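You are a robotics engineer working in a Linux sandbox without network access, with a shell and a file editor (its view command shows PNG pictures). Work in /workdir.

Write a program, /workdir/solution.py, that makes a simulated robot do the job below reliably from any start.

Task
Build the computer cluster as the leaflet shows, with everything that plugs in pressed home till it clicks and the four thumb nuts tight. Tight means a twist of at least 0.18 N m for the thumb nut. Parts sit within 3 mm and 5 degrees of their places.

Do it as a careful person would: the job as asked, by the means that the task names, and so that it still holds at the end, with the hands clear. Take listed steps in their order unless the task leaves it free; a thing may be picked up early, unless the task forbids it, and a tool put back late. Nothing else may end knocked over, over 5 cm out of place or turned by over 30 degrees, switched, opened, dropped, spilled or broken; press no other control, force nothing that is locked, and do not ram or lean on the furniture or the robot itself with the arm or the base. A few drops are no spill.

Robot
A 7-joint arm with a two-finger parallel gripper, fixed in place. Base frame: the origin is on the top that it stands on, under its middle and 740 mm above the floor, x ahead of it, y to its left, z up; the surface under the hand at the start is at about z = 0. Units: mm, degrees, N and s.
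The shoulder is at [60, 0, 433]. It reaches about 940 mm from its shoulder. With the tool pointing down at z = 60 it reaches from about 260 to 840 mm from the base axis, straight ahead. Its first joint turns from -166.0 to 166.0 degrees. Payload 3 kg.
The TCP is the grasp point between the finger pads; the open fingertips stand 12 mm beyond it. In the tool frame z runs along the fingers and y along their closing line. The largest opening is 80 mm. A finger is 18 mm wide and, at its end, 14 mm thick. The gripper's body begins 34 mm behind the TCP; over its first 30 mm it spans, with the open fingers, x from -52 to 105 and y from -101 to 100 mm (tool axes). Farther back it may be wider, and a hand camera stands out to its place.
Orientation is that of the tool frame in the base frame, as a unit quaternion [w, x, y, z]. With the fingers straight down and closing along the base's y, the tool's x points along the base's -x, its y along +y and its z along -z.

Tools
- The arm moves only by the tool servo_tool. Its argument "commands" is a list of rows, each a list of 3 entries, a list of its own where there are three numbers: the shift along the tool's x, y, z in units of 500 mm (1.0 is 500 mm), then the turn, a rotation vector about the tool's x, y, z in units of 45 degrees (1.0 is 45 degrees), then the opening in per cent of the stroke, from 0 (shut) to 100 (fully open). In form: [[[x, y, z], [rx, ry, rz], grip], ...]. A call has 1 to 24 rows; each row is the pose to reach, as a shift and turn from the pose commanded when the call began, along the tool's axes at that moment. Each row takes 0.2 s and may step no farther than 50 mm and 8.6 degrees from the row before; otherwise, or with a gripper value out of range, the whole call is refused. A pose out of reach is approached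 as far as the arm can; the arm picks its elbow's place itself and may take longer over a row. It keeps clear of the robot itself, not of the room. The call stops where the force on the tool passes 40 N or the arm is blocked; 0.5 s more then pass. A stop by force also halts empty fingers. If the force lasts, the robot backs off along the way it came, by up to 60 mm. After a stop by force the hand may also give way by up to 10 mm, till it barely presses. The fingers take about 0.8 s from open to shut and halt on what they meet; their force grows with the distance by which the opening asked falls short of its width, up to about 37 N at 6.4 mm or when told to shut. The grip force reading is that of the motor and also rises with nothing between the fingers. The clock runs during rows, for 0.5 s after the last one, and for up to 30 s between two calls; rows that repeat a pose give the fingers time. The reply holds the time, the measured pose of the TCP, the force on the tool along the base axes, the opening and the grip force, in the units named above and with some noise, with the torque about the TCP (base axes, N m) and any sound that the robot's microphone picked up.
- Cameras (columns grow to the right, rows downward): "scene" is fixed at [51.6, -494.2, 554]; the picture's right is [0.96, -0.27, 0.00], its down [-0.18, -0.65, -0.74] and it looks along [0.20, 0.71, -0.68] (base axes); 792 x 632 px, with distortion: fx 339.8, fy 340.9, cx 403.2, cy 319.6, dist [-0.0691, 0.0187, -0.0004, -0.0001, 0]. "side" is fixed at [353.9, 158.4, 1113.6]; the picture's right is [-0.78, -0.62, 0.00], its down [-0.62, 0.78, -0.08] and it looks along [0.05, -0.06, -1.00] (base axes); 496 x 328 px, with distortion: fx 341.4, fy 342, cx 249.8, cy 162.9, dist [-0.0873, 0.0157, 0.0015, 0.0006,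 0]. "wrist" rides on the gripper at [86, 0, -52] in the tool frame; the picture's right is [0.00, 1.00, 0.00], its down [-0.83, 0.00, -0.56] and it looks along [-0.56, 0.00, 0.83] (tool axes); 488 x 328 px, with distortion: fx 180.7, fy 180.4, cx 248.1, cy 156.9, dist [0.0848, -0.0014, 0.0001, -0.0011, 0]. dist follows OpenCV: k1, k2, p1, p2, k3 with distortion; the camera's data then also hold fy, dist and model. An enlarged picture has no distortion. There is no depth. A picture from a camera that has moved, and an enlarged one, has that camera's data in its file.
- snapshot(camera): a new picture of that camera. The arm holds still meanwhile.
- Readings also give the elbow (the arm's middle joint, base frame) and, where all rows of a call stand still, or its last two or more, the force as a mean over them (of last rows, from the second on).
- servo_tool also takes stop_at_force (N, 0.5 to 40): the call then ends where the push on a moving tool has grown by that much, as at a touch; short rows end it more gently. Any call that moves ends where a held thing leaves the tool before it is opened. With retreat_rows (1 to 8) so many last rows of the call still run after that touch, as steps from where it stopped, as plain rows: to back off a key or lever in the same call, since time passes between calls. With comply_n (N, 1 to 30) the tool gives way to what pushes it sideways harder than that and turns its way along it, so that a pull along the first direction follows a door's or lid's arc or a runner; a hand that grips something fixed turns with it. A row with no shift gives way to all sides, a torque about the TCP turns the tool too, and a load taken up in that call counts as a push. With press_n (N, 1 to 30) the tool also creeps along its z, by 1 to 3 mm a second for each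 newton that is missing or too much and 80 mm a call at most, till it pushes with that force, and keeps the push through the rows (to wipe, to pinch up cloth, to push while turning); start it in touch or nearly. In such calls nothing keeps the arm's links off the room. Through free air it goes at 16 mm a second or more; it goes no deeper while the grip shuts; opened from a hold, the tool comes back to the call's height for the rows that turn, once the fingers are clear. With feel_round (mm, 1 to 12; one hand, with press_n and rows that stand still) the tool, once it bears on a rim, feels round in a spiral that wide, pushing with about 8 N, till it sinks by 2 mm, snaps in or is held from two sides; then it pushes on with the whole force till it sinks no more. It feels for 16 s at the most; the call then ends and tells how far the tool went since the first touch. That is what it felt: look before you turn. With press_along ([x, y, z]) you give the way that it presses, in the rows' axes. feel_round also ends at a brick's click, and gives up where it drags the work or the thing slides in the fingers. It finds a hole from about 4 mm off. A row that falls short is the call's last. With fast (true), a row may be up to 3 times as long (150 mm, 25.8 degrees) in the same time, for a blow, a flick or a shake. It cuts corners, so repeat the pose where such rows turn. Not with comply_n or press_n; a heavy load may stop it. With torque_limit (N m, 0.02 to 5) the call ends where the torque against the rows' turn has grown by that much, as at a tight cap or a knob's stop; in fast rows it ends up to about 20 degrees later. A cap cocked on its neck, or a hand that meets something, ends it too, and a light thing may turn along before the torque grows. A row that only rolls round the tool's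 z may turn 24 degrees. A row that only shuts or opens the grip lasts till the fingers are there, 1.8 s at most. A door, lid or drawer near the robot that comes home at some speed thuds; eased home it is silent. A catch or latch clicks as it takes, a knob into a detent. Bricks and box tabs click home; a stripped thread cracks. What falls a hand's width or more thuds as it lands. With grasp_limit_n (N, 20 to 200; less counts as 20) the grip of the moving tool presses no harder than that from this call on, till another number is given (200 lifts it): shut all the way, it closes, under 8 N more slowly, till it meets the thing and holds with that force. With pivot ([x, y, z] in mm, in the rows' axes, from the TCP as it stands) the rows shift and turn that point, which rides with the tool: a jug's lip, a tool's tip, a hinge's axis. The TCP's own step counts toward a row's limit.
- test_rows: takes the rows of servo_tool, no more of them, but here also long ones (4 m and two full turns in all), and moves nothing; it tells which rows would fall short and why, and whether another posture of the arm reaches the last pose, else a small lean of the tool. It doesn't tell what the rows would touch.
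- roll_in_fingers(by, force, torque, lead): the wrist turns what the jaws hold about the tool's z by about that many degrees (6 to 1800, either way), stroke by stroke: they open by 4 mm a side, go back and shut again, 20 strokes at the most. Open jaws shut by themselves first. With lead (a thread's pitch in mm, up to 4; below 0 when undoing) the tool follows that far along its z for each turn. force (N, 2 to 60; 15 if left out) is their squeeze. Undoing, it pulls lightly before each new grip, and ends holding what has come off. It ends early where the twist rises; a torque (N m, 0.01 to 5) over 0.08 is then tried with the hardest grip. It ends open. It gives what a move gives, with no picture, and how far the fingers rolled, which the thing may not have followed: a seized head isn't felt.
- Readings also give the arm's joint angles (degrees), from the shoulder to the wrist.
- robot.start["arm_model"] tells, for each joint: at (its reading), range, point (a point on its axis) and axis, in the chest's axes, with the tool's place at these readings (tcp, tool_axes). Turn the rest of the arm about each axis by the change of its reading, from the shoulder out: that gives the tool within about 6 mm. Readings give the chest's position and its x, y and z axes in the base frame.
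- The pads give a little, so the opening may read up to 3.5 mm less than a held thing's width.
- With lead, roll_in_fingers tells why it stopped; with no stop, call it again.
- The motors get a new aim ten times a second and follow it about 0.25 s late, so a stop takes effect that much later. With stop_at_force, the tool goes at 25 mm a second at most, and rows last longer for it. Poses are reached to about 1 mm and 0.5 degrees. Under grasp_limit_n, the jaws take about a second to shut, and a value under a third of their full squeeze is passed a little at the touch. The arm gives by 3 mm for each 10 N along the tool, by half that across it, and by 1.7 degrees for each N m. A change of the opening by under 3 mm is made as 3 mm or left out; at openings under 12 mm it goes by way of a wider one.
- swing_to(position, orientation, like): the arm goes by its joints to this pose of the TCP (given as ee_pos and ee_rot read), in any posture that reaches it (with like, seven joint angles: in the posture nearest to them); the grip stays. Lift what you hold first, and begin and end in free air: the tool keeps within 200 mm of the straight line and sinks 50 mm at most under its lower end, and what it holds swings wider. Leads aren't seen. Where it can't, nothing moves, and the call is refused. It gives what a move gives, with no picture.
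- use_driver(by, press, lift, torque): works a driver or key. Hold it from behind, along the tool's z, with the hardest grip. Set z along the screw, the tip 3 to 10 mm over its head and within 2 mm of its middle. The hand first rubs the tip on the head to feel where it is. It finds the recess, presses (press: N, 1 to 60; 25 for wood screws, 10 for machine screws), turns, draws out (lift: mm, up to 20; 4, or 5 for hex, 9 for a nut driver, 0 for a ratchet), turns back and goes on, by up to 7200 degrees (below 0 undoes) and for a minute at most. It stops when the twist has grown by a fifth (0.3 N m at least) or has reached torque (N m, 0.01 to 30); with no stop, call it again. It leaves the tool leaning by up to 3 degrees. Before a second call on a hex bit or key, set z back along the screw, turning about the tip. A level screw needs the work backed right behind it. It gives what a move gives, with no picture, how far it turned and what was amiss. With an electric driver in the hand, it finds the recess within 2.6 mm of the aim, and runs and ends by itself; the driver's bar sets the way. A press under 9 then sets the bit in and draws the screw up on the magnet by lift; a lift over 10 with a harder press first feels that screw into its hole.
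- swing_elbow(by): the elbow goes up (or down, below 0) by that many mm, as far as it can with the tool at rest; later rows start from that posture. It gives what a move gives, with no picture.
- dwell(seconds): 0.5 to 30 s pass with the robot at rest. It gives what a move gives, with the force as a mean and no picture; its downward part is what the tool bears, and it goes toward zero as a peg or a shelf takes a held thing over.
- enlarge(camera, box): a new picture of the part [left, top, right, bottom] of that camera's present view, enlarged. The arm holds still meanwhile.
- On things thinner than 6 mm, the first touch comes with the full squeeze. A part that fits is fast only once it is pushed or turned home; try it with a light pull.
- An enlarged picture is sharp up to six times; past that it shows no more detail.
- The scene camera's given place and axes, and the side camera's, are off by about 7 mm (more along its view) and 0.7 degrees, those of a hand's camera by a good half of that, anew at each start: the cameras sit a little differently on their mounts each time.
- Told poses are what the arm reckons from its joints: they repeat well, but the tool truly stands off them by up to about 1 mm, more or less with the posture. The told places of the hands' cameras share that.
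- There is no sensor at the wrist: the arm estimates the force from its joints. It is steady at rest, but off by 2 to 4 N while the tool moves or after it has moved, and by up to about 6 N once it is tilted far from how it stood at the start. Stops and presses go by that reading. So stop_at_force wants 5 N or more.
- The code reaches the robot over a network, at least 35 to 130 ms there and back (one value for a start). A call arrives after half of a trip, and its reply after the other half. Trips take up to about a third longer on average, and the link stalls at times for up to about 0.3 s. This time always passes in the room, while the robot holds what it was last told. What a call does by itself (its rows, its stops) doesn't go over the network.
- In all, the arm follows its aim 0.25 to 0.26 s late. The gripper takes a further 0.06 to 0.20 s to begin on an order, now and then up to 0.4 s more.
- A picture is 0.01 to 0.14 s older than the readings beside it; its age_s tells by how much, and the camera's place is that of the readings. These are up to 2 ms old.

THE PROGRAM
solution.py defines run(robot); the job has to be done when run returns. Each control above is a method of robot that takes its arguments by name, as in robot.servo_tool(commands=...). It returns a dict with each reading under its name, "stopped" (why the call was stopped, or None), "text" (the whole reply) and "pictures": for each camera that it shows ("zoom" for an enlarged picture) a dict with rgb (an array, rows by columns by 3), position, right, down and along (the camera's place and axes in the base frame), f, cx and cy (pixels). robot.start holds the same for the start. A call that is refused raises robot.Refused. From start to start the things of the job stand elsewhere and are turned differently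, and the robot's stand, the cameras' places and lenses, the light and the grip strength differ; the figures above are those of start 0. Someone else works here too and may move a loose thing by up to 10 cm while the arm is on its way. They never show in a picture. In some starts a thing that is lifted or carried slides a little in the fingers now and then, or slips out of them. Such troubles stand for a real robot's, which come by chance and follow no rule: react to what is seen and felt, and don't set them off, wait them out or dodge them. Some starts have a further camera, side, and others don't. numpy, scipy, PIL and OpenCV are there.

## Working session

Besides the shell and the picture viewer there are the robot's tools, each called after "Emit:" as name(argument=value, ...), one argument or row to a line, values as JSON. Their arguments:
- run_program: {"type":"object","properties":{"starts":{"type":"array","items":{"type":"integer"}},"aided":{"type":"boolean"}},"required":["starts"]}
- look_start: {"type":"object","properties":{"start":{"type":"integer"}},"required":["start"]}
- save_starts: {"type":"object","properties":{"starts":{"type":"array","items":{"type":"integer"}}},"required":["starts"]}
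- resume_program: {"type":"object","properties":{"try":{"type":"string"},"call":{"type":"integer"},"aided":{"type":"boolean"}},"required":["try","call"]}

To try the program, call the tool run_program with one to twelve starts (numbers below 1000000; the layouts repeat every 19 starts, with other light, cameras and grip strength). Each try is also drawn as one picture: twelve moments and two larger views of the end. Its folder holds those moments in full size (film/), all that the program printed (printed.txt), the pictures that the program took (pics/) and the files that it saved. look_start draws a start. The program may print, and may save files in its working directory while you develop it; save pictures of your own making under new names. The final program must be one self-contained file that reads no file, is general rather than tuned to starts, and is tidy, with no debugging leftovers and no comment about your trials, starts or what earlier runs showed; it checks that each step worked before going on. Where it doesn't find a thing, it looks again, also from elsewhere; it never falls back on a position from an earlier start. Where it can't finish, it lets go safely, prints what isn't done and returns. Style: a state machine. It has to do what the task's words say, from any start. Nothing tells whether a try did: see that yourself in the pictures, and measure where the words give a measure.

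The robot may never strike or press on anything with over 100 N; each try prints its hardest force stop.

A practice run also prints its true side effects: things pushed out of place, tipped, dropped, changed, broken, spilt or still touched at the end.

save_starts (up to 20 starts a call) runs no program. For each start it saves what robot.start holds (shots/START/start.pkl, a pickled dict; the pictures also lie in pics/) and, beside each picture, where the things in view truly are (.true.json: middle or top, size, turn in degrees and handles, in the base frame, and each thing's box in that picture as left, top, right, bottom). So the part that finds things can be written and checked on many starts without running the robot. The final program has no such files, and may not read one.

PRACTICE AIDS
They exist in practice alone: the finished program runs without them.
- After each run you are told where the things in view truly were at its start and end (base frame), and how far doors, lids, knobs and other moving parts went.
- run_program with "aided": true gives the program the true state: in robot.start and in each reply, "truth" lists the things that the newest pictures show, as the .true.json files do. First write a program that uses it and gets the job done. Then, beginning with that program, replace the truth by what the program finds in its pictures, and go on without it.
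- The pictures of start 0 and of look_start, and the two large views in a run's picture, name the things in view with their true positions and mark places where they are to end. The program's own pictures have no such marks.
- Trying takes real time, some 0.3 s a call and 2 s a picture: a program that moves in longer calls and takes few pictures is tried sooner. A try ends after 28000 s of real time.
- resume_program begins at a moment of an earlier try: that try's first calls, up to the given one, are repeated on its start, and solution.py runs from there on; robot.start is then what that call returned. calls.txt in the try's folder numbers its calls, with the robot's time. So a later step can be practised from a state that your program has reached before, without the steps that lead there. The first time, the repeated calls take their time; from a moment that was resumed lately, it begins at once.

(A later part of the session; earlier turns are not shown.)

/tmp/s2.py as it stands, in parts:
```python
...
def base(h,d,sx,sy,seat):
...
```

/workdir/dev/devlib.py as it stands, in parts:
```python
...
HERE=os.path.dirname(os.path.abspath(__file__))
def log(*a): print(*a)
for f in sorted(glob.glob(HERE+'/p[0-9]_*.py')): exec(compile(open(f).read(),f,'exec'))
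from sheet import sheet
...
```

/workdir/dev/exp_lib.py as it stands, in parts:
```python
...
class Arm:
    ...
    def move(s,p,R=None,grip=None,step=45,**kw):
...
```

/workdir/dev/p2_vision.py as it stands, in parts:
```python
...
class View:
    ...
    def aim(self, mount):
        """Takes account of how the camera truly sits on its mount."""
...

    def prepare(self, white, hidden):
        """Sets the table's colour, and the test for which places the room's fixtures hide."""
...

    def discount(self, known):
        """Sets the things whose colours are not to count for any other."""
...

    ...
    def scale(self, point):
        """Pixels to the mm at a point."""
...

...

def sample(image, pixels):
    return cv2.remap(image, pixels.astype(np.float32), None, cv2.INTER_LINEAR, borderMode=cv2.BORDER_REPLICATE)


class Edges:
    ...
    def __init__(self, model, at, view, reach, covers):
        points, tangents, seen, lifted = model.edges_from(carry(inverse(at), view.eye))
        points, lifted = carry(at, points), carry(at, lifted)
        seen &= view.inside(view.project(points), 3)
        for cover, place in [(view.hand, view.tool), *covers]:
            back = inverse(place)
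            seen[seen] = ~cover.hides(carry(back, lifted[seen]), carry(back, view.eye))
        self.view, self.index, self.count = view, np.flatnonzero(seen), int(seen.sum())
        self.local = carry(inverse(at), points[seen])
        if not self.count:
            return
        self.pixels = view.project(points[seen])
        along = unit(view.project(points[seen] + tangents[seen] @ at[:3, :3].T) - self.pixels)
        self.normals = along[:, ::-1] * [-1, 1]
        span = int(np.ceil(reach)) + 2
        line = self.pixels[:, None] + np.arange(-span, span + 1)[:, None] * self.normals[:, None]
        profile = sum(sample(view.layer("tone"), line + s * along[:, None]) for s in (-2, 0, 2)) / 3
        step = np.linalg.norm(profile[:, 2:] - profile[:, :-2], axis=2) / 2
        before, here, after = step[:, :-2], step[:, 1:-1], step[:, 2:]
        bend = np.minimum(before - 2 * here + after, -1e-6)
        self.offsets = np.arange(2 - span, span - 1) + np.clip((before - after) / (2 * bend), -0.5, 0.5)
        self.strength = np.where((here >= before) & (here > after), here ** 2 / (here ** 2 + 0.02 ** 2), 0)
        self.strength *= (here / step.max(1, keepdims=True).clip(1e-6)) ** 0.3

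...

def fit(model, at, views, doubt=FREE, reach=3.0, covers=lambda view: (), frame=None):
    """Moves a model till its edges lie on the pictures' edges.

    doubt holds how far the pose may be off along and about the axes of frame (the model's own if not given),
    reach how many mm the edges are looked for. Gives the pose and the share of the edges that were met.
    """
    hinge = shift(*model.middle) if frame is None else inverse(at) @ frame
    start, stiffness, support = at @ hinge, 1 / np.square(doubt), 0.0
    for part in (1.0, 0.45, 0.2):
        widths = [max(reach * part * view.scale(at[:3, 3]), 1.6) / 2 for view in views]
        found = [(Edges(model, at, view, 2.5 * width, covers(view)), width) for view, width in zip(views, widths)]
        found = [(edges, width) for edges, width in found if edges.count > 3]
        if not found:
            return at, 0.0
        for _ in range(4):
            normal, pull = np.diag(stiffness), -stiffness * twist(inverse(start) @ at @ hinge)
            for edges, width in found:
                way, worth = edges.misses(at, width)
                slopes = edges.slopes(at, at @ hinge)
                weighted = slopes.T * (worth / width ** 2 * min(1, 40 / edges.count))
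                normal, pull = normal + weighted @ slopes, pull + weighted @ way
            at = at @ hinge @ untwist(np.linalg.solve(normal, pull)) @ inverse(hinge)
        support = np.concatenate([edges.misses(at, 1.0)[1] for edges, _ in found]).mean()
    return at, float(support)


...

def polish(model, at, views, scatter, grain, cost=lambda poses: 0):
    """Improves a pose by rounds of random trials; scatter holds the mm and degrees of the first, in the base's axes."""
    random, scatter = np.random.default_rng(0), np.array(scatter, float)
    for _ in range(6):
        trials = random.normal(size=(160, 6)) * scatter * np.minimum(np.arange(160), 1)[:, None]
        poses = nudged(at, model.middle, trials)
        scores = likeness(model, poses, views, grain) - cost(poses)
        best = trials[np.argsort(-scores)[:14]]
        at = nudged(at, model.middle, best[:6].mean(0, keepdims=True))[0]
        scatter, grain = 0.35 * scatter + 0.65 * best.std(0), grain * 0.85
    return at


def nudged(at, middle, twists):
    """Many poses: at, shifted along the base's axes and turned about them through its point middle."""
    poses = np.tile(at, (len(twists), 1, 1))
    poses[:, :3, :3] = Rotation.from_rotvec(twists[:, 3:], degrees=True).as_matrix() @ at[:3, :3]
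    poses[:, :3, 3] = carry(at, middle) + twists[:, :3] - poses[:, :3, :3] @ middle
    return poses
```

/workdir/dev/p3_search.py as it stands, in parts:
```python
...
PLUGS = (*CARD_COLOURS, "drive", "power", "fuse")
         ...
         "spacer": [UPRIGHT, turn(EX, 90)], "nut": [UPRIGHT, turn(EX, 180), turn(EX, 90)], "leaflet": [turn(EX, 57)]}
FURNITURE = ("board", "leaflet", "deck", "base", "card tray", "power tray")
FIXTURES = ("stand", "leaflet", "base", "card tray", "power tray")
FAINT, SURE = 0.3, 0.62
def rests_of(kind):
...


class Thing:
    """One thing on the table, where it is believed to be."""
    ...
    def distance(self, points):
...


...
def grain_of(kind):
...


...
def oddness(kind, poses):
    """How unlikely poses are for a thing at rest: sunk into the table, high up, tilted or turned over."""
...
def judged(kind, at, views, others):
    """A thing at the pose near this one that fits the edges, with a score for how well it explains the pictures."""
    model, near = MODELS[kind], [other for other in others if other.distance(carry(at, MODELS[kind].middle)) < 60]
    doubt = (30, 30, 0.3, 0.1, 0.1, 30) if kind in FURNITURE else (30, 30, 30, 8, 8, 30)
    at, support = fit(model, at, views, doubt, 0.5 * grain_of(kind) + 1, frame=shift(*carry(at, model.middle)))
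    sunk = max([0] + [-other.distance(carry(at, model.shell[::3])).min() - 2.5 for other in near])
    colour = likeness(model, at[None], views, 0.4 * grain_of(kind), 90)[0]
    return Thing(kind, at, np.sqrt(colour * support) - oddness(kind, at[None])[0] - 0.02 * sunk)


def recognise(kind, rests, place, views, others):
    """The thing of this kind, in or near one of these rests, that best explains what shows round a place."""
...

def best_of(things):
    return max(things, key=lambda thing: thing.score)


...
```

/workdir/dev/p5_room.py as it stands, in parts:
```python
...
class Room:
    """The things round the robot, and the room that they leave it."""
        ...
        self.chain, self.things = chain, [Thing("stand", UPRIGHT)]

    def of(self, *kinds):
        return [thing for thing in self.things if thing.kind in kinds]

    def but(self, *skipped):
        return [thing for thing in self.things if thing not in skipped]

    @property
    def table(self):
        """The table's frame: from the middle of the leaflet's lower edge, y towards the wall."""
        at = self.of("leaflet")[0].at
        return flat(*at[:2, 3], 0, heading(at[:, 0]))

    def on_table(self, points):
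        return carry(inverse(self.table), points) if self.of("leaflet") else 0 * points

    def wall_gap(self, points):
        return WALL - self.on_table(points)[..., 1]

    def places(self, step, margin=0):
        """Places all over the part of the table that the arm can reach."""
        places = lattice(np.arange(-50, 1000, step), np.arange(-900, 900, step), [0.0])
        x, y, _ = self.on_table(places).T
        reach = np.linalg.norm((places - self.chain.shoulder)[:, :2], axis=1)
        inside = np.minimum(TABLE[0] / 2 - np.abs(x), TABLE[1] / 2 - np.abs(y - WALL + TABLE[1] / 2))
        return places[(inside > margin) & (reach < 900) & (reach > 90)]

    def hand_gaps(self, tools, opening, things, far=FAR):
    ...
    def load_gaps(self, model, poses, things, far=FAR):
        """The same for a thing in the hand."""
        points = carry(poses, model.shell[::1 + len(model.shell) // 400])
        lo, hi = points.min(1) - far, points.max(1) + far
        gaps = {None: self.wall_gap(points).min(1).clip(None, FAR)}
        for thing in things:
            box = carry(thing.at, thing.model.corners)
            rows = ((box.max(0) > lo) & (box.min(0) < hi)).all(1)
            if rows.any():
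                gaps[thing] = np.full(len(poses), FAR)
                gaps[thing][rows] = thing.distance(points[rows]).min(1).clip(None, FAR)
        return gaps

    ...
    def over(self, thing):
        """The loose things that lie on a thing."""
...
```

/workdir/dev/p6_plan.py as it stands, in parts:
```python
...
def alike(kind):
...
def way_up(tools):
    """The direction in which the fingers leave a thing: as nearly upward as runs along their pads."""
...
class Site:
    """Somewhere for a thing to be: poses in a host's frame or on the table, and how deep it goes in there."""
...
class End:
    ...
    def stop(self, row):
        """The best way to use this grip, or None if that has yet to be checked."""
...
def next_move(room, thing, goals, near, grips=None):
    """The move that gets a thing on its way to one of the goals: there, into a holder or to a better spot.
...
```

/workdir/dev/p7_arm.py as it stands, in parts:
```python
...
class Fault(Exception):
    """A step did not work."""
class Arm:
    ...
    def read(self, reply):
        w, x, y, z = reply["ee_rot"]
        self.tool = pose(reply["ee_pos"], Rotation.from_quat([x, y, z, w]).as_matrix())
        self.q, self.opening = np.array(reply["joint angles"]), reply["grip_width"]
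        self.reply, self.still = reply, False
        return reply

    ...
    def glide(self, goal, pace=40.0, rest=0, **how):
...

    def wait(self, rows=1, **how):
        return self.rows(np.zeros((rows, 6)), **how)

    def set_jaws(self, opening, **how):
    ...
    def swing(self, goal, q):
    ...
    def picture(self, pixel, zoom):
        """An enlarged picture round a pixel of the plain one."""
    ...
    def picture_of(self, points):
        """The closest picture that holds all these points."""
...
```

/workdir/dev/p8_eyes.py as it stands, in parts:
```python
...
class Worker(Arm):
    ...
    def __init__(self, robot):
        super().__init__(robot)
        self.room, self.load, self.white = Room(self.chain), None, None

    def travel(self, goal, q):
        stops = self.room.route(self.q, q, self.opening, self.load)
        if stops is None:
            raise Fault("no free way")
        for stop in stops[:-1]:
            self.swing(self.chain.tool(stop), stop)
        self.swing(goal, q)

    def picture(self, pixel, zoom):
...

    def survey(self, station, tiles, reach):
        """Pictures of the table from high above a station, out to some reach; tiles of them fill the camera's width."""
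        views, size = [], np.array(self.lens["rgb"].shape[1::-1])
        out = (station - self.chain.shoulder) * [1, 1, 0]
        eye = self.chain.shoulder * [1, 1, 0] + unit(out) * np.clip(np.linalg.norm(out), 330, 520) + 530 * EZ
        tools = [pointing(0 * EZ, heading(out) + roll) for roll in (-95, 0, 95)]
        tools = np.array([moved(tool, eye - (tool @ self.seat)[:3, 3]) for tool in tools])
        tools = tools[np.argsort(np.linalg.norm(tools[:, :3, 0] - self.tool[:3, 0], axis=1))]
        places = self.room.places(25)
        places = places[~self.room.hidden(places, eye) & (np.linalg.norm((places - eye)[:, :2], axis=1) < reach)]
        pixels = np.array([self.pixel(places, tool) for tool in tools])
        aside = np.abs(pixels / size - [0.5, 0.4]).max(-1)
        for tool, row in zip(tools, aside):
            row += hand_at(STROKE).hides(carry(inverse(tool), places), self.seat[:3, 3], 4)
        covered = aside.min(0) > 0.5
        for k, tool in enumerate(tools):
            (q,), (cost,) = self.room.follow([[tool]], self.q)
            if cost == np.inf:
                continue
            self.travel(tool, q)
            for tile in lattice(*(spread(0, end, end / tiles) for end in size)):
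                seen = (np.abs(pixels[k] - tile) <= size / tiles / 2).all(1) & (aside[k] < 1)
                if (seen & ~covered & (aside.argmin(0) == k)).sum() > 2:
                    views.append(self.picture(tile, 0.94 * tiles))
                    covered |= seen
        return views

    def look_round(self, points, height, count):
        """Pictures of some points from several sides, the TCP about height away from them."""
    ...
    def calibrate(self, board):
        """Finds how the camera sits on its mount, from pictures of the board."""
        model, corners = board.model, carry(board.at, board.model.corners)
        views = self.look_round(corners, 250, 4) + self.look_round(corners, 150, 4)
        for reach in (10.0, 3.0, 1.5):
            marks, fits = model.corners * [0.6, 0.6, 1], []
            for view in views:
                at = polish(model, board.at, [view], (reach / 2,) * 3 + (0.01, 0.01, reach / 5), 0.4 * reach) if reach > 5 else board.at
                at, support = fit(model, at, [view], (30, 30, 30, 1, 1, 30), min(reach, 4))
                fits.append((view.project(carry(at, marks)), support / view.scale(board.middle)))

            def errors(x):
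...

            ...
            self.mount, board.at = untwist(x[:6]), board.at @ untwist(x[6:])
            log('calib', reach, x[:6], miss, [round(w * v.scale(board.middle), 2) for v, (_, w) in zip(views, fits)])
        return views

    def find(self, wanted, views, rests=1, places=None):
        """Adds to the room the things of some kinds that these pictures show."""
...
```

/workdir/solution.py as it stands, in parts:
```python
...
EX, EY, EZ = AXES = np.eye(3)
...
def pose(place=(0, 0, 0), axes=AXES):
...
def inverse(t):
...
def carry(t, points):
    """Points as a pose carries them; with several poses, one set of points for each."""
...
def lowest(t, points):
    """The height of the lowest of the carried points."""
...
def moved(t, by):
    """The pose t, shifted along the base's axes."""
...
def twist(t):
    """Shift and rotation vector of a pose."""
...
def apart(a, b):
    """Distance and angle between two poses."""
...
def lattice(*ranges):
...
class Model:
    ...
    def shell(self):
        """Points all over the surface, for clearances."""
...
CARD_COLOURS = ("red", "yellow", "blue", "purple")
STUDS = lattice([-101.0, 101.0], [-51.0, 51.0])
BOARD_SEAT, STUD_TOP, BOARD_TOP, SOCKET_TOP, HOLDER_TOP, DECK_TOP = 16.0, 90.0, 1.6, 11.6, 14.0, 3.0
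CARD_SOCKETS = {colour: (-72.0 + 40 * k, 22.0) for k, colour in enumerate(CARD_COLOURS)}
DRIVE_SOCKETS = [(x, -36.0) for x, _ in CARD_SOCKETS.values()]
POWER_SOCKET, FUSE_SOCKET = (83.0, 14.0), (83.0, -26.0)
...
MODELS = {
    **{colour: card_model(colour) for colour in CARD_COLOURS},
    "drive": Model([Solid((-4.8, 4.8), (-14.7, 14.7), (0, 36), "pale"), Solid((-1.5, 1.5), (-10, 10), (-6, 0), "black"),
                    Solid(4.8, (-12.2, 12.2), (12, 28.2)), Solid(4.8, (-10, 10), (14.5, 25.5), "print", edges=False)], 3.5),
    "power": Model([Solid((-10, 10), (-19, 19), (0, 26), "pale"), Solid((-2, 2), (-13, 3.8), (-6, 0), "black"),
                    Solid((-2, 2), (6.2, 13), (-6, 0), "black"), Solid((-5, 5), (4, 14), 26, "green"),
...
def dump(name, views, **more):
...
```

```bash
cd /workdir/dev; python3 - <<'E'
s=open('p2_vision.py').read()
s=s.replace('''def polish(model, at, views, scatter, grain, cost=lambda poses: 0):
    """Improves a pose by rounds of random trials; scatter holds the mm and degrees of the first, in the base's axes."""''','''def polish(model, at, views, scatter, grain, cost=lambda poses: 0, axes=AXES):
    """Improves a pose by rounds of random trials; scatter holds the mm and degrees of the first, in the given axes."""''')
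s=s.replace("poses = nudged(at, model.middle, trials)","poses = nudged(at, model.middle, trials, axes)").replace("best[:6].mean(0, keepdims=True))[0]","best[:6].mean(0, keepdims=True), axes)[0]")
s=s.replace('''def nudged(at, middle, twists):
    """Many poses: at, shifted along the base's axes and turned about them through its point middle."""''','''def nudged(at, middle, twists, axes):
    """Many poses: at, shifted along some axes and turned about them through its point middle."""''')
s=s.replace("Rotation.from_rotvec(twists[:, 3:], degrees=True).as_matrix() @ at","Rotation.from_rotvec(twists[:, 3:] @ axes.T, degrees=True).as_matrix() @ at").replace("carry(at, middle) + twists[:, :3] -","carry(at, middle) + twists[:, :3] @ axes.T -")
s=s.replace("covers=lambda view: (), frame=None","covers=(), frame=None").replace("covers(view))","covers)").replace("for cover, place in [(view.hand, view.tool), *covers]:","for cover, place in [(view.hand, view.tool), *((other.model, other.at) for other in covers)]:")
s=s.replace('''    reach how many mm the edges are looked for. Gives''','''    reach how many mm the edges are looked for; covers are things that may hide some. Gives''')
s=s.replace('''def sample(image, pixels):''','''def table_colour(views):
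    pixels = np.vstack([view.rgb[::8, ::8].reshape(-1, 3) for view in views]).astype(float)
    brightness = pixels.sum(1)
    lo, hi = np.percentile(brightness, [55, 85])
    return np.median(pixels[(brightness >= lo) & (brightness <= hi)], axis=0)


def sample(image, pixels):''')
open('p2_vision.py','w').write(s)

s=open('p3_search.py').read()
s=s.replace('''    at, support = fit(model, at, views, doubt, 0.5 * grain_of(kind) + 1, frame=shift(*carry(at, model.middle)))''','''    covers = [other for other in near if other.kind not in FURNITURE]
    at, support = fit(model, at, views, doubt, 0.5 * grain_of(kind) + 1, covers, shift(*carry(at, model.middle)))''')
s=s.replace('''    @property
    def middle(self):
        return carry(self.at, self.model.middle)
''','''    @property
    def root(self):
        """The thing on the table that carries it."""
        return self.site.host.root if self.site else self

    @property
    def middle(self):
        return carry(self.at, self.model.middle)

    @property
    def corners(self):
        return carry(self.at, self.model.corners)
''')
s=s.replace('''def best_of(things):''','''def levelled(thing):
    """The thing's pose, laid flat on the table if it nearly lies so."""
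    up = max((rest[2, :3] for rest in rests_of(thing.kind)), key=lambda up: up @ thing.at[2, :3])
    lean = Rotation.align_vectors([EZ], [thing.at[:3, :3] @ up])[0]
    at = pose(axes=lean.as_matrix() @ thing.at[:3, :3])
    at = moved(at, thing.middle - carry(at, thing.model.middle))
    foot = lowest(at, thing.model.corners)
    return moved(at, -foot / 2 * EZ) if np.degrees(lean.magnitude()) < 5 and abs(foot + 0.3) < 0.9 else thing.at


def best_of(things):''')
open('p3_search.py','w').write(s)

s=open('p5_room.py').read()
s=s.replace("box = carry(thing.at, thing.model.corners)\n            rows = ((box.max(0) > lo) & (box.min(0) < hi)).all(1)","rows = ((thing.corners.max(0) > lo) & (thing.corners.min(0) < hi)).all(1)")
s=s.replace('''    @property
    def table(self):''','''    def near(self, thing, gap):
        """The other things that come within some gap of a thing."""
        return [other for other in self.but(thing) if other.distance(carry(thing.at, thing.model.shell[::5])).min() < gap]

    def shift(self, thing, at):
        """Gives a thing a new pose; what it carries or is built into goes along."""
        change = at @ inverse(thing.at)
        for other in self.things:
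            if other is thing or other.root is thing.root and not (thing.site and thing.loose):
                other.at = change @ other.at

    @property
    def table(self):''')
open('p5_room.py','w').write(s)

s=open('p7_arm.py').read()
s=s.replace('''        self.reply, self.still = reply, False
''','''        self.reply, self.still = reply, False
''')
s=s.replace('''    def wait(self''','''    def settle(self, goal, **how):
        """Moves to a pose, and corrects what the servo leaves of the way."""
        for _ in range(3):
            if np.all(np.array(apart(self.tool, goal)) < (0.15, 0.12)) or self.glide(goal, 20, 1, **how)["stopped"]:
                break

    def wait(self''')
open('p7_arm.py','w').write(s)

s=open('p8_eyes.py').read()
s=s.replace('''        for stop in stops[:-1]:
            self.swing(self.chain.tool(stop), stop)
        self.swing(goal, q)
''','''        for stop, tool in [(stop, self.chain.tool(stop)) for stop in stops[:-1]] + [(q, goal)]:
            self.swing(tool, stop)
            self.check_load()
            if apart(self.tool, tool)[0] > 10:
                raise Fault("the arm was stopped on its way")

    def check_load(self):
        if self.load and self.opening < self.width - 4:
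            raise Fault(f"the {self.load[0].kind} is not in the fingers")
''')
s=s.replace("self.room, self.load, self.white = Room(self.chain), None, None","self.room, self.white = Room(self.chain), None\n        self.load, self.width = None, 0.0")
s=s.replace('''    def survey(self, station, tiles, reach):
        """Pictures of the table from high above a station, out to some reach; tiles of them fill the camera's width."""''','''    def survey(self, station, tiles, places, reach=640):
        """Pictures of some places from high above a station, out to some reach; tiles of them fill the camera's width."""''')
s=s.replace("        places = self.room.places(25)\n        places = places[~self","        places = places[~self")
s=s.replace('''            if cost == np.inf:
                continue
''','''            if cost == np.inf or (~covered & (aside.argmin(0) == k)).sum() < 3:
                continue
''')
s=s.replace("model, corners = board.model, carry(board.at, board.model.corners)\n        views = self.look_round(corners, 250, 4) + self.look_round(corners, 150, 4)","model, views = board.model, self.look_round(board.corners, 250, 4) + self.look_round(board.corners, 150, 4)")
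s=s.replace('''            log('calib', reach, x[:6], miss, [round(w * v.scale(board.middle), 2) for v, (_, w) in zip(views, fits)])
        return views
''','''        log('calib', x[:6], miss, np.array([w * v.scale(board.middle) for v, (_, w) in zip(views, fits)]))
        return miss < 0.4
''')
s+='''    def look_closely(self, thing):
        """Measures a thing anew from near by. Gives whether it is still about where it was believed to be."""
        kind, model, others = thing.kind, thing.model, [other for other in self.room.but(thing)]
        if kind in FURNITURE:
            views, scatter = self.look_round(thing.corners, 200, 3), (3, 3, 0.01, 0.01, 0.01, 1.5)
        else:
            views, scatter = self.look_round(thing.middle + lattice([-1, 1], [-1, 1], [0]) * (model.radius + 12), 125, 2), (3, 3, 3, 5, 5, 5)
        for view in views:
            view.discount(others)
        found = judged(kind, polish(model, thing.at, views, scatter, 2, lambda poses: oddness(kind, poses)), views, others)
        if found.score < SURE and kind not in FURNITURE:
            found = best_of([found, recognise(kind, rests_of(kind), thing.middle, views, others)])
        keep(f'close {kind}', views, [found])
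        log('close', kind, found.middle, round(found.score, 2), 'moved', np.array(apart(thing.at, found.at)), 'up', found.at[2])
        if found.score < 0.5:
            return False
        self.room.shift(thing, levelled(found) if kind not in FURNITURE else found.at)
        thing.doubt, thing.score = 0.0, found.score
        return True

    def glance(self, thing, spot, doubt, reach=2.5):
        """The pose of a thing that best fits one picture of some points from where the hand is, and how well it fits."""
        view = self.picture_of(spot)
        if self.load:
            self.load[0].at = self.tool @ inverse(self.load[1])
        covers = [other for other in self.room.but(thing) if other.distance(np.linspace(view.eye, spot.mean(0), 5)).min() < 80]
        at, support = fit(thing.model, thing.at, [view], doubt, reach, covers, pose(spot.mean(0), thing.root.at[:3, :3] if thing.kind in FURNITURE else AXES))
        keep(f'glance {thing.kind}', [view], [Thing(thing.kind, at)] + ([self.load[0]] if self.load else []))
        log('glance', thing.kind, round(support, 2), carry(at @ inverse(thing.at), spot.mean(0)) - spot.mean(0), twist(inverse(thing.at) @ at)[3:])
        return at, support

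    def feel_load(self):
        """Measures how the thing lies between the fingers. Gives how well that fits the picture."""
        thing, grip = self.load
        at = self.tool @ inverse(grip)
        view = self.picture_of(carry(at, thing.model.corners))
        doubt = (2, 0.3, 2, 0.4, 3, 0.4)
        slid = polish(thing.model, at, [view], (4, 0.1, 4, 0.1, 6, 0.1), 1.5, axes=self.tool[:3, :3])
        fits = [fit(thing.model, start, [view], doubt, reach, frame=self.tool) for start, reach in ((at, 1.5), (slid, 2))]
        thing.at, support = fits[fits[1][1] > fits[0][1] + 0.04]
        self.load = thing, inverse(thing.at) @ self.tool
        keep(f'load {thing.kind}', [view], [thing])
        log('load', thing.kind, np.array([f[1] for f in fits]), twist(inverse(self.tool) @ thing.at @ grip), 'width', self.opening)
        return support


'''
open('p8_eyes.py','w').write(s)
E
cat > p9_job.py <<'E'
# ----------------------------------------------------------------------------- the job

STOCK = [{"deck": 1}, {"base": 1}, {"card tray": 1}, {"power tray": 1}, *({colour: 1} for colour in CARD_COLOURS),
         {"nut": 4}, {"fuse": 1}, {"drive": 4, "power": 1}, {"spacer": 4}]
SPACER_FOOT = BOARD_SEAT + BOARD_TOP
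DECK_FOOT = SPACER_FOOT + 60
NUT_FOOT = DECK_FOOT + DECK_TOP


def leaflet_steps(room):
    """The steps in their order, each a list of a kind of part and its site."""
    def socket(kind, place):
        return kind, Site("goal", board, shift(*place, SOCKET_TOP) @ alike(kind), -MODELS[kind].lo[2])

    def on_studs(kind, at):
        return kind, Site("goal", base, at @ alike(kind), STUD_TOP - at[2, 3])

    (base,), (board,) = room.of("base"), room.of("board")
    side = max(HALF_TURNS, key=lambda side: (base.at @ side)[:, 1] @ room.table[:, 1])
    return [[on_studs("board", side @ shift(z=BOARD_SEAT))],
            [socket(colour, place) for colour, place in CARD_SOCKETS.items()],
            [socket("drive", place) for place in DRIVE_SOCKETS],
            [socket("fuse", FUSE_SOCKET)], [socket("power", POWER_SOCKET)],
            [on_studs("spacer", shift(*stud, SPACER_FOOT)) for stud in STUDS],
            [on_studs("deck", shift(z=DECK_FOOT))],
            [on_studs("nut", shift(*stud, NUT_FOOT)) for stud in STUDS]]


class Builder(Worker):
    """The state machine. Each state is a method that gives the next one."""

    def __init__(self, robot):
        super().__init__(robot)
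        self.steps, self.thing, self.goals, self.move, self.stop = [], None, [], None, None

    def run(self, state):
        while state:
            mark(self, state)
            try:
                state = state()
            except (Fault, self.robot.Refused) as fault:
                log('FAULT', fault)
                state = None

    def take_stock(self):
        room = self.room
        self.glide(moved(self.tool, 100 * EZ))
        views = self.survey(np.array([400, 100, 0]), 2, room.places(25), 2000)
        self.white = table_colour(views)
        for view in views:
            view.prepare(self.white, room.hidden)
        self.find({"leaflet": 1}, views)
        views = [view for x in (300, 0, -300) for view in self.survey(carry(room.table, [x, -170, 0]), 5, room.places(25))]
        self.white = table_colour(views)
        for view in views:
            view.prepare(self.white, room.hidden)
        board, = self.find({"board": 1}, views)
        self.calibrate(board)
        board.doubt = 0.0
        for view in views:
            view.aim(self.mount)
        for wanted in STOCK:
            self.find(wanted, views, 2 if "spacer" in wanted else 1)
        self.steps = leaflet_steps(room)
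        return self.choose

    def open_sites(self):
        """What is left of the first step that is not done."""
        filled = [thing.site for thing in self.room.things]
        return next(filter(None, ([(kind, site) for kind, site in step if site not in filled] for step in self.steps)), [])

    def choose(self):
        """Finds the next move, for a part of the present step or for what is in its way."""
        room, wanted = self.room, self.open_sites()
        if not wanted:
            return None
        parts = [thing for thing in room.of(*dict(wanted)) if thing.loose]
        if not parts:
            return None
        thing = min(parts, key=lambda part: (not part.site, len(room.over(part)), -part.moves, part.doubt, -part.score))
        waiting = []
        while not thing.doubt:
            self.goals = [site for kind, site in wanted if kind == thing.kind][:1]
            blockers = [other for other in room.over(thing) if other not in waiting]
            if not blockers:
                self.move = next_move(room, thing, self.goals, self.q)
                if not self.move:
                    raise Fault(f"no way to move the {thing.kind}")
                host = self.move.stops[1].site.host
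                if host and host.doubt:
                    thing = host
                    break
                blockers = [other for stop in self.move.stops for other in stop.blockers]
            if not blockers:
                self.thing = thing
                return self.pick
            waiting.append(thing)
            thing = blockers[0]
        self.thing = thing
        return self.inspect

    def inspect(self):
        if not self.look_closely(self.thing):
            self.room.things.remove(self.thing)
        return self.choose

    def hover(self, stop, grip, height):
        tool = stop.at @ grip
        return moved(tool, way_up(tool) * height)

    def pick(self):
        thing, (_, grip, self.width, (start, _)) = self.thing, self.move
        log('PICK', thing.kind, describe(self.move))
        thing.at = start.at
        self.set_jaws(self.width + 2 * PLAY)
        self.travel(self.hover(start, grip, HOVER), start.q)
        at, support = self.glance(thing, thing.corners, (2, 2, 0.3, 0.3, 0.3, 2))
        if support < 0.35:
            thing.doubt = 3.0
            return self.choose
        tool = at @ grip
        self.settle(moved(tool, way_up(tool) * 22), stop_at_force=10)
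        if self.glide(tool, rest=1, stop_at_force=10)["stopped"]:
            raise Fault("the fingers met something")
        log('at grip', twist(inverse(tool) @ self.tool))
        self.set_jaws(0)
        neighbours, thing.at, thing.site = self.room.near(thing, 4), at, None
        self.load = thing, grip
        self.check_load()
        self.glide(moved(self.tool, way_up(tool) * HOVER), 10)
        self.check_load()
        for other in neighbours:
            other.doubt = 3.0 if other.loose else other.doubt
        self.feel_load()
        self.stop = self.move.stops[1]
        return self.bring

    def bring(self):
        thing, grip = self.load
        self.travel(self.hover(self.stop, grip, self.stop.site.depth + HOVER), self.stop.q)
        return self.align if self.stop.site.host else self.put_down

    def put_down(self):
        self.feel_load()
        thing, grip = self.load
        self.glide(self.hover(self.stop, grip, 8), 20)
        self.glide(self.hover(self.stop, grip, -0.5), 2, stop_at_force=6)
        thing.moves += 1
        return self.release

    def align(self):
        thing, site = self.load[0], self.stop.site
        local = inverse(site.host.at) @ self.stop.at
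        local = min(site.local, key=lambda other: np.abs(other - local).sum())
        for height in (25, 4):
            self.settle(site.host.at @ local @ shift(z=site.depth + height) @ self.load[1], stop_at_force=10)
            self.feel_load()
            span = np.maximum(thing.model.hi - thing.model.middle, 30) + 10
            spot = carry(site.host.at @ local, lattice([-span[0], span[0]], [-span[1], span[1]], [0, site.depth]))
            at, support = self.glance(site.host, spot, (1.5, 1.5, 0.4, 0.1, 0.1, 0.5))
            self.room.shift(site.host, at)
        self.stop = self.stop._replace(at=site.host.at @ local)
        return self.insert

    def insert(self):
        (thing, grip), site = self.load, self.stop.site
        self.settle(self.stop.at @ shift(z=site.depth + 2) @ grip)
        self.glide(self.stop.at @ grip, 2, stop_at_force=6)
        log('inserted', twist(inverse(self.stop.at) @ self.tool @ inverse(grip)))
        if site.use == "goal" and thing.kind in PLUGS:
            self.wait(10, press_n=28)
            log('pressed', twist(inverse(self.stop.at) @ self.tool @ inverse(grip)))
        if (inverse(self.stop.at) @ self.tool @ inverse(grip))[2, 3] > site.depth - 3 and thing.kind != "nut":
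            self.feel_load()
            raise Fault("not in")
        thing.site = site
        return self.tighten if thing.kind == "nut" else self.release

    def tighten(self):
        for _ in range(4):
            self.read(self.robot.roll_in_fingers(by=1800, force=15, torque=0.25, lead=1.0))
            log('rolled', self.reply["text"], twist(inverse(self.stop.at) @ self.tool @ inverse(self.load[1])))
            if self.reply["stopped"]:
                break
        return self.release

    def release(self):
        thing, grip = self.load
        thing.at, self.load = self.stop.at if thing.site else self.tool @ inverse(grip), None
        self.set_jaws(self.width + 2 * PLAY)
        self.glide(moved(self.tool, way_up(self.tool) * (self.stop.site.depth + HOVER)), 15)
        at, support = self.glance(thing, thing.corners, (1, 1, 1, 1, 1, 1))
        thing.doubt = 0.0 if thing.site and support > 0.4 or not thing.loose else 3.0
        if thing.kind == "board":
            thing.at = at
        return self.choose


def run(robot):
    builder = Builder(robot)
    builder.run(builder.take_stock)
E
cat > x_log.py <<'E'
import pickle, time, os, io, glob, resource
np.set_printoptions(precision=2, suppress=True, linewidth=200)
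LOG = open('log.txt', 'w'); T0 = time.time(); NOW = {'calls': 0, 'pics': 0, 'time': 0}
os.makedirs('k', exist_ok=True)
def log(*a):
    print(*a, file=LOG, flush=True)
def describe(m):
    out = f'{m.cost:.1f} w{m.width:.0f} tcp{np.round(m.grip[:3,3]).astype(int)} -> {m.stops[-1].site.use}'
    for st in m.stops:
        tool = st.at @ m.grip; out += f' {np.degrees(np.arccos(-tool[2,2].clip(-1,1)))*np.sign(tool[2,0]+1e-3):.0f}° {st.at[:3,3].round()}'
    return out
class Pk(pickle.Pickler):
    def persistent_id(self, o):
        if isinstance(o, Model): return ('model', next(k for k, m in MODELS.items() if m is o))
        if isinstance(o, type) and globals().get(o.__name__) is o and o.__module__ == Thing.__module__: return ('class', o.__name__)
        if isinstance(o, Timed): return ('robot', 0)
class Up(pickle.Unpickler):
    def persistent_load(self, p):
        return MODELS[p[1]] if p[0] == 'model' else globals()[p[1]] if p[0] == 'class' else NOW['robot']
def keep(name, views, things):
    keys = ('rgb','f','centre','size','told','tool','opening','camera','eye','axes','white'); NOW['pics'] += 1
    pickle.dump(([{k: x for k, x in v.__dict__.items() if k in keys} for v in views], [(t.kind, t.at) for t in things],
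                 [(t.kind, t.at) for t in NOW['builder'].room.things]), open(f"k/{NOW['pics']:04d}_{name.replace(' ', '_')}.pkl", 'wb'))
    print(f"[{NOW['pics']}]", end=' ', file=LOG)
def mark(builder, state):
    NOW['builder'] = builder
    log(f"== {state.__name__} call {NOW['calls']} t {NOW['time']:.0f} wall {time.time()-T0:.0f} cpu {time.process_time():.0f} {resource.getrusage(0).ru_maxrss//1000}MB")
    os.makedirs('ck', exist_ok=True)
    Pk(open(f"ck/{NOW['calls']}_{NOW['time']:.2f}_{NOW['pics']:04d}.pkl", 'wb')).dump((builder, state.__name__, NOW['calls'], builder.reply['ee_pos']))
class Timed:
    def __init__(self, robot):
        self.robot, self.start, self.Refused = robot, robot.start, robot.Refused
    def __getattr__(self, name):
        def call(**k):
            try: r = getattr(self.robot, name)(**k)
            finally: NOW['calls'] += 1
            NOW['time'] = r.get('time', NOW['time'])
            odd = {n: x for n, x in r.items() if x and n not in ('time','ee_pos','ee_rot','force','torque','grip_width','gripper_force','joint angles','elbow','chest position','chest axes','text','pictures')}
            if odd: log('   !', NOW['calls'], name, {n: x for n, x in k.items() if n not in ('commands', 'position', 'orientation', 'like')}, odd, r.get('force'))
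            with open('replies.txt', 'a') as f: print(NOW['calls'], name, {n: x for n, x in k.items() if n != 'commands'}, np.array(k['commands'][-1][0]) * 500 if 'commands' in k else '', r['text'].replace('\n', ' | '), file=f)
            return r
        return call
plain_run = run
def run(robot):
    NOW['robot'] = Timed(robot); NOW['time'] = robot.start['time']
    if robot.start['time'] < 1: return plain_run(NOW['robot'])
    for f in sorted(glob.glob(f"/workdir/runs/*/ck/*_{robot.start['time']:.2f}_*.pkl"), key=lambda f: (f.split('/')[3], f))[::-1]:
        builder, state, NOW['calls'], place = Up(open(f, 'rb')).load()
        if np.abs(np.array(place) - robot.start.get('ee_pos', place)).max() < 1: break
    else: raise SystemExit('no checkpoint')
    log('resumed', f); NOW['builder'] = builder
    for k, x in Builder.__dict__.get('FRESH', {}).items(): builder.__dict__.setdefault(k, x)
    builder.run(getattr(builder, state))
E
cat > build.py <<'E'
import glob,sys,os,re
os.chdir(os.path.dirname(os.path.abspath(__file__)))
src=''.join(open(f).read() for f in sorted(glob.glob('p[0-9]_*.py')))
if 'final' in sys.argv: src=re.sub(r'(?m)^ *(log|keep|mark)\(.*\n','',src)
else:
    for extra in sys.argv[1:]+['x_log.py']: src+='\n\n'+open(extra).read()
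open('../solution.py','w').write(src.rstrip()+'\n')
compile(src,'solution.py','exec'); print(len(src.splitlines()),'lines')
E
sed -i 's/^def log(\*a): print(\*a)/def log(*a): print(*a)\ndef keep(*a): pass/' devlib.py
python3 build.py; head -5 ../runs/010_start1/calls.txt; python3 -c "import threadpoolctl" ; env | grep -i thread
```

```text
1871 lines
1 1.2 s servo_tool
2 2.4 s swing_to
3 3.2 s servo_tool
4 3.3 s enlarge
5 3.4 s enlargeTraceback (most recent call last):
  File "<string>", line 1, in <module>
    import threadpoolctl
ModuleNotFoundError: No module named 'threadpoolctl'
```

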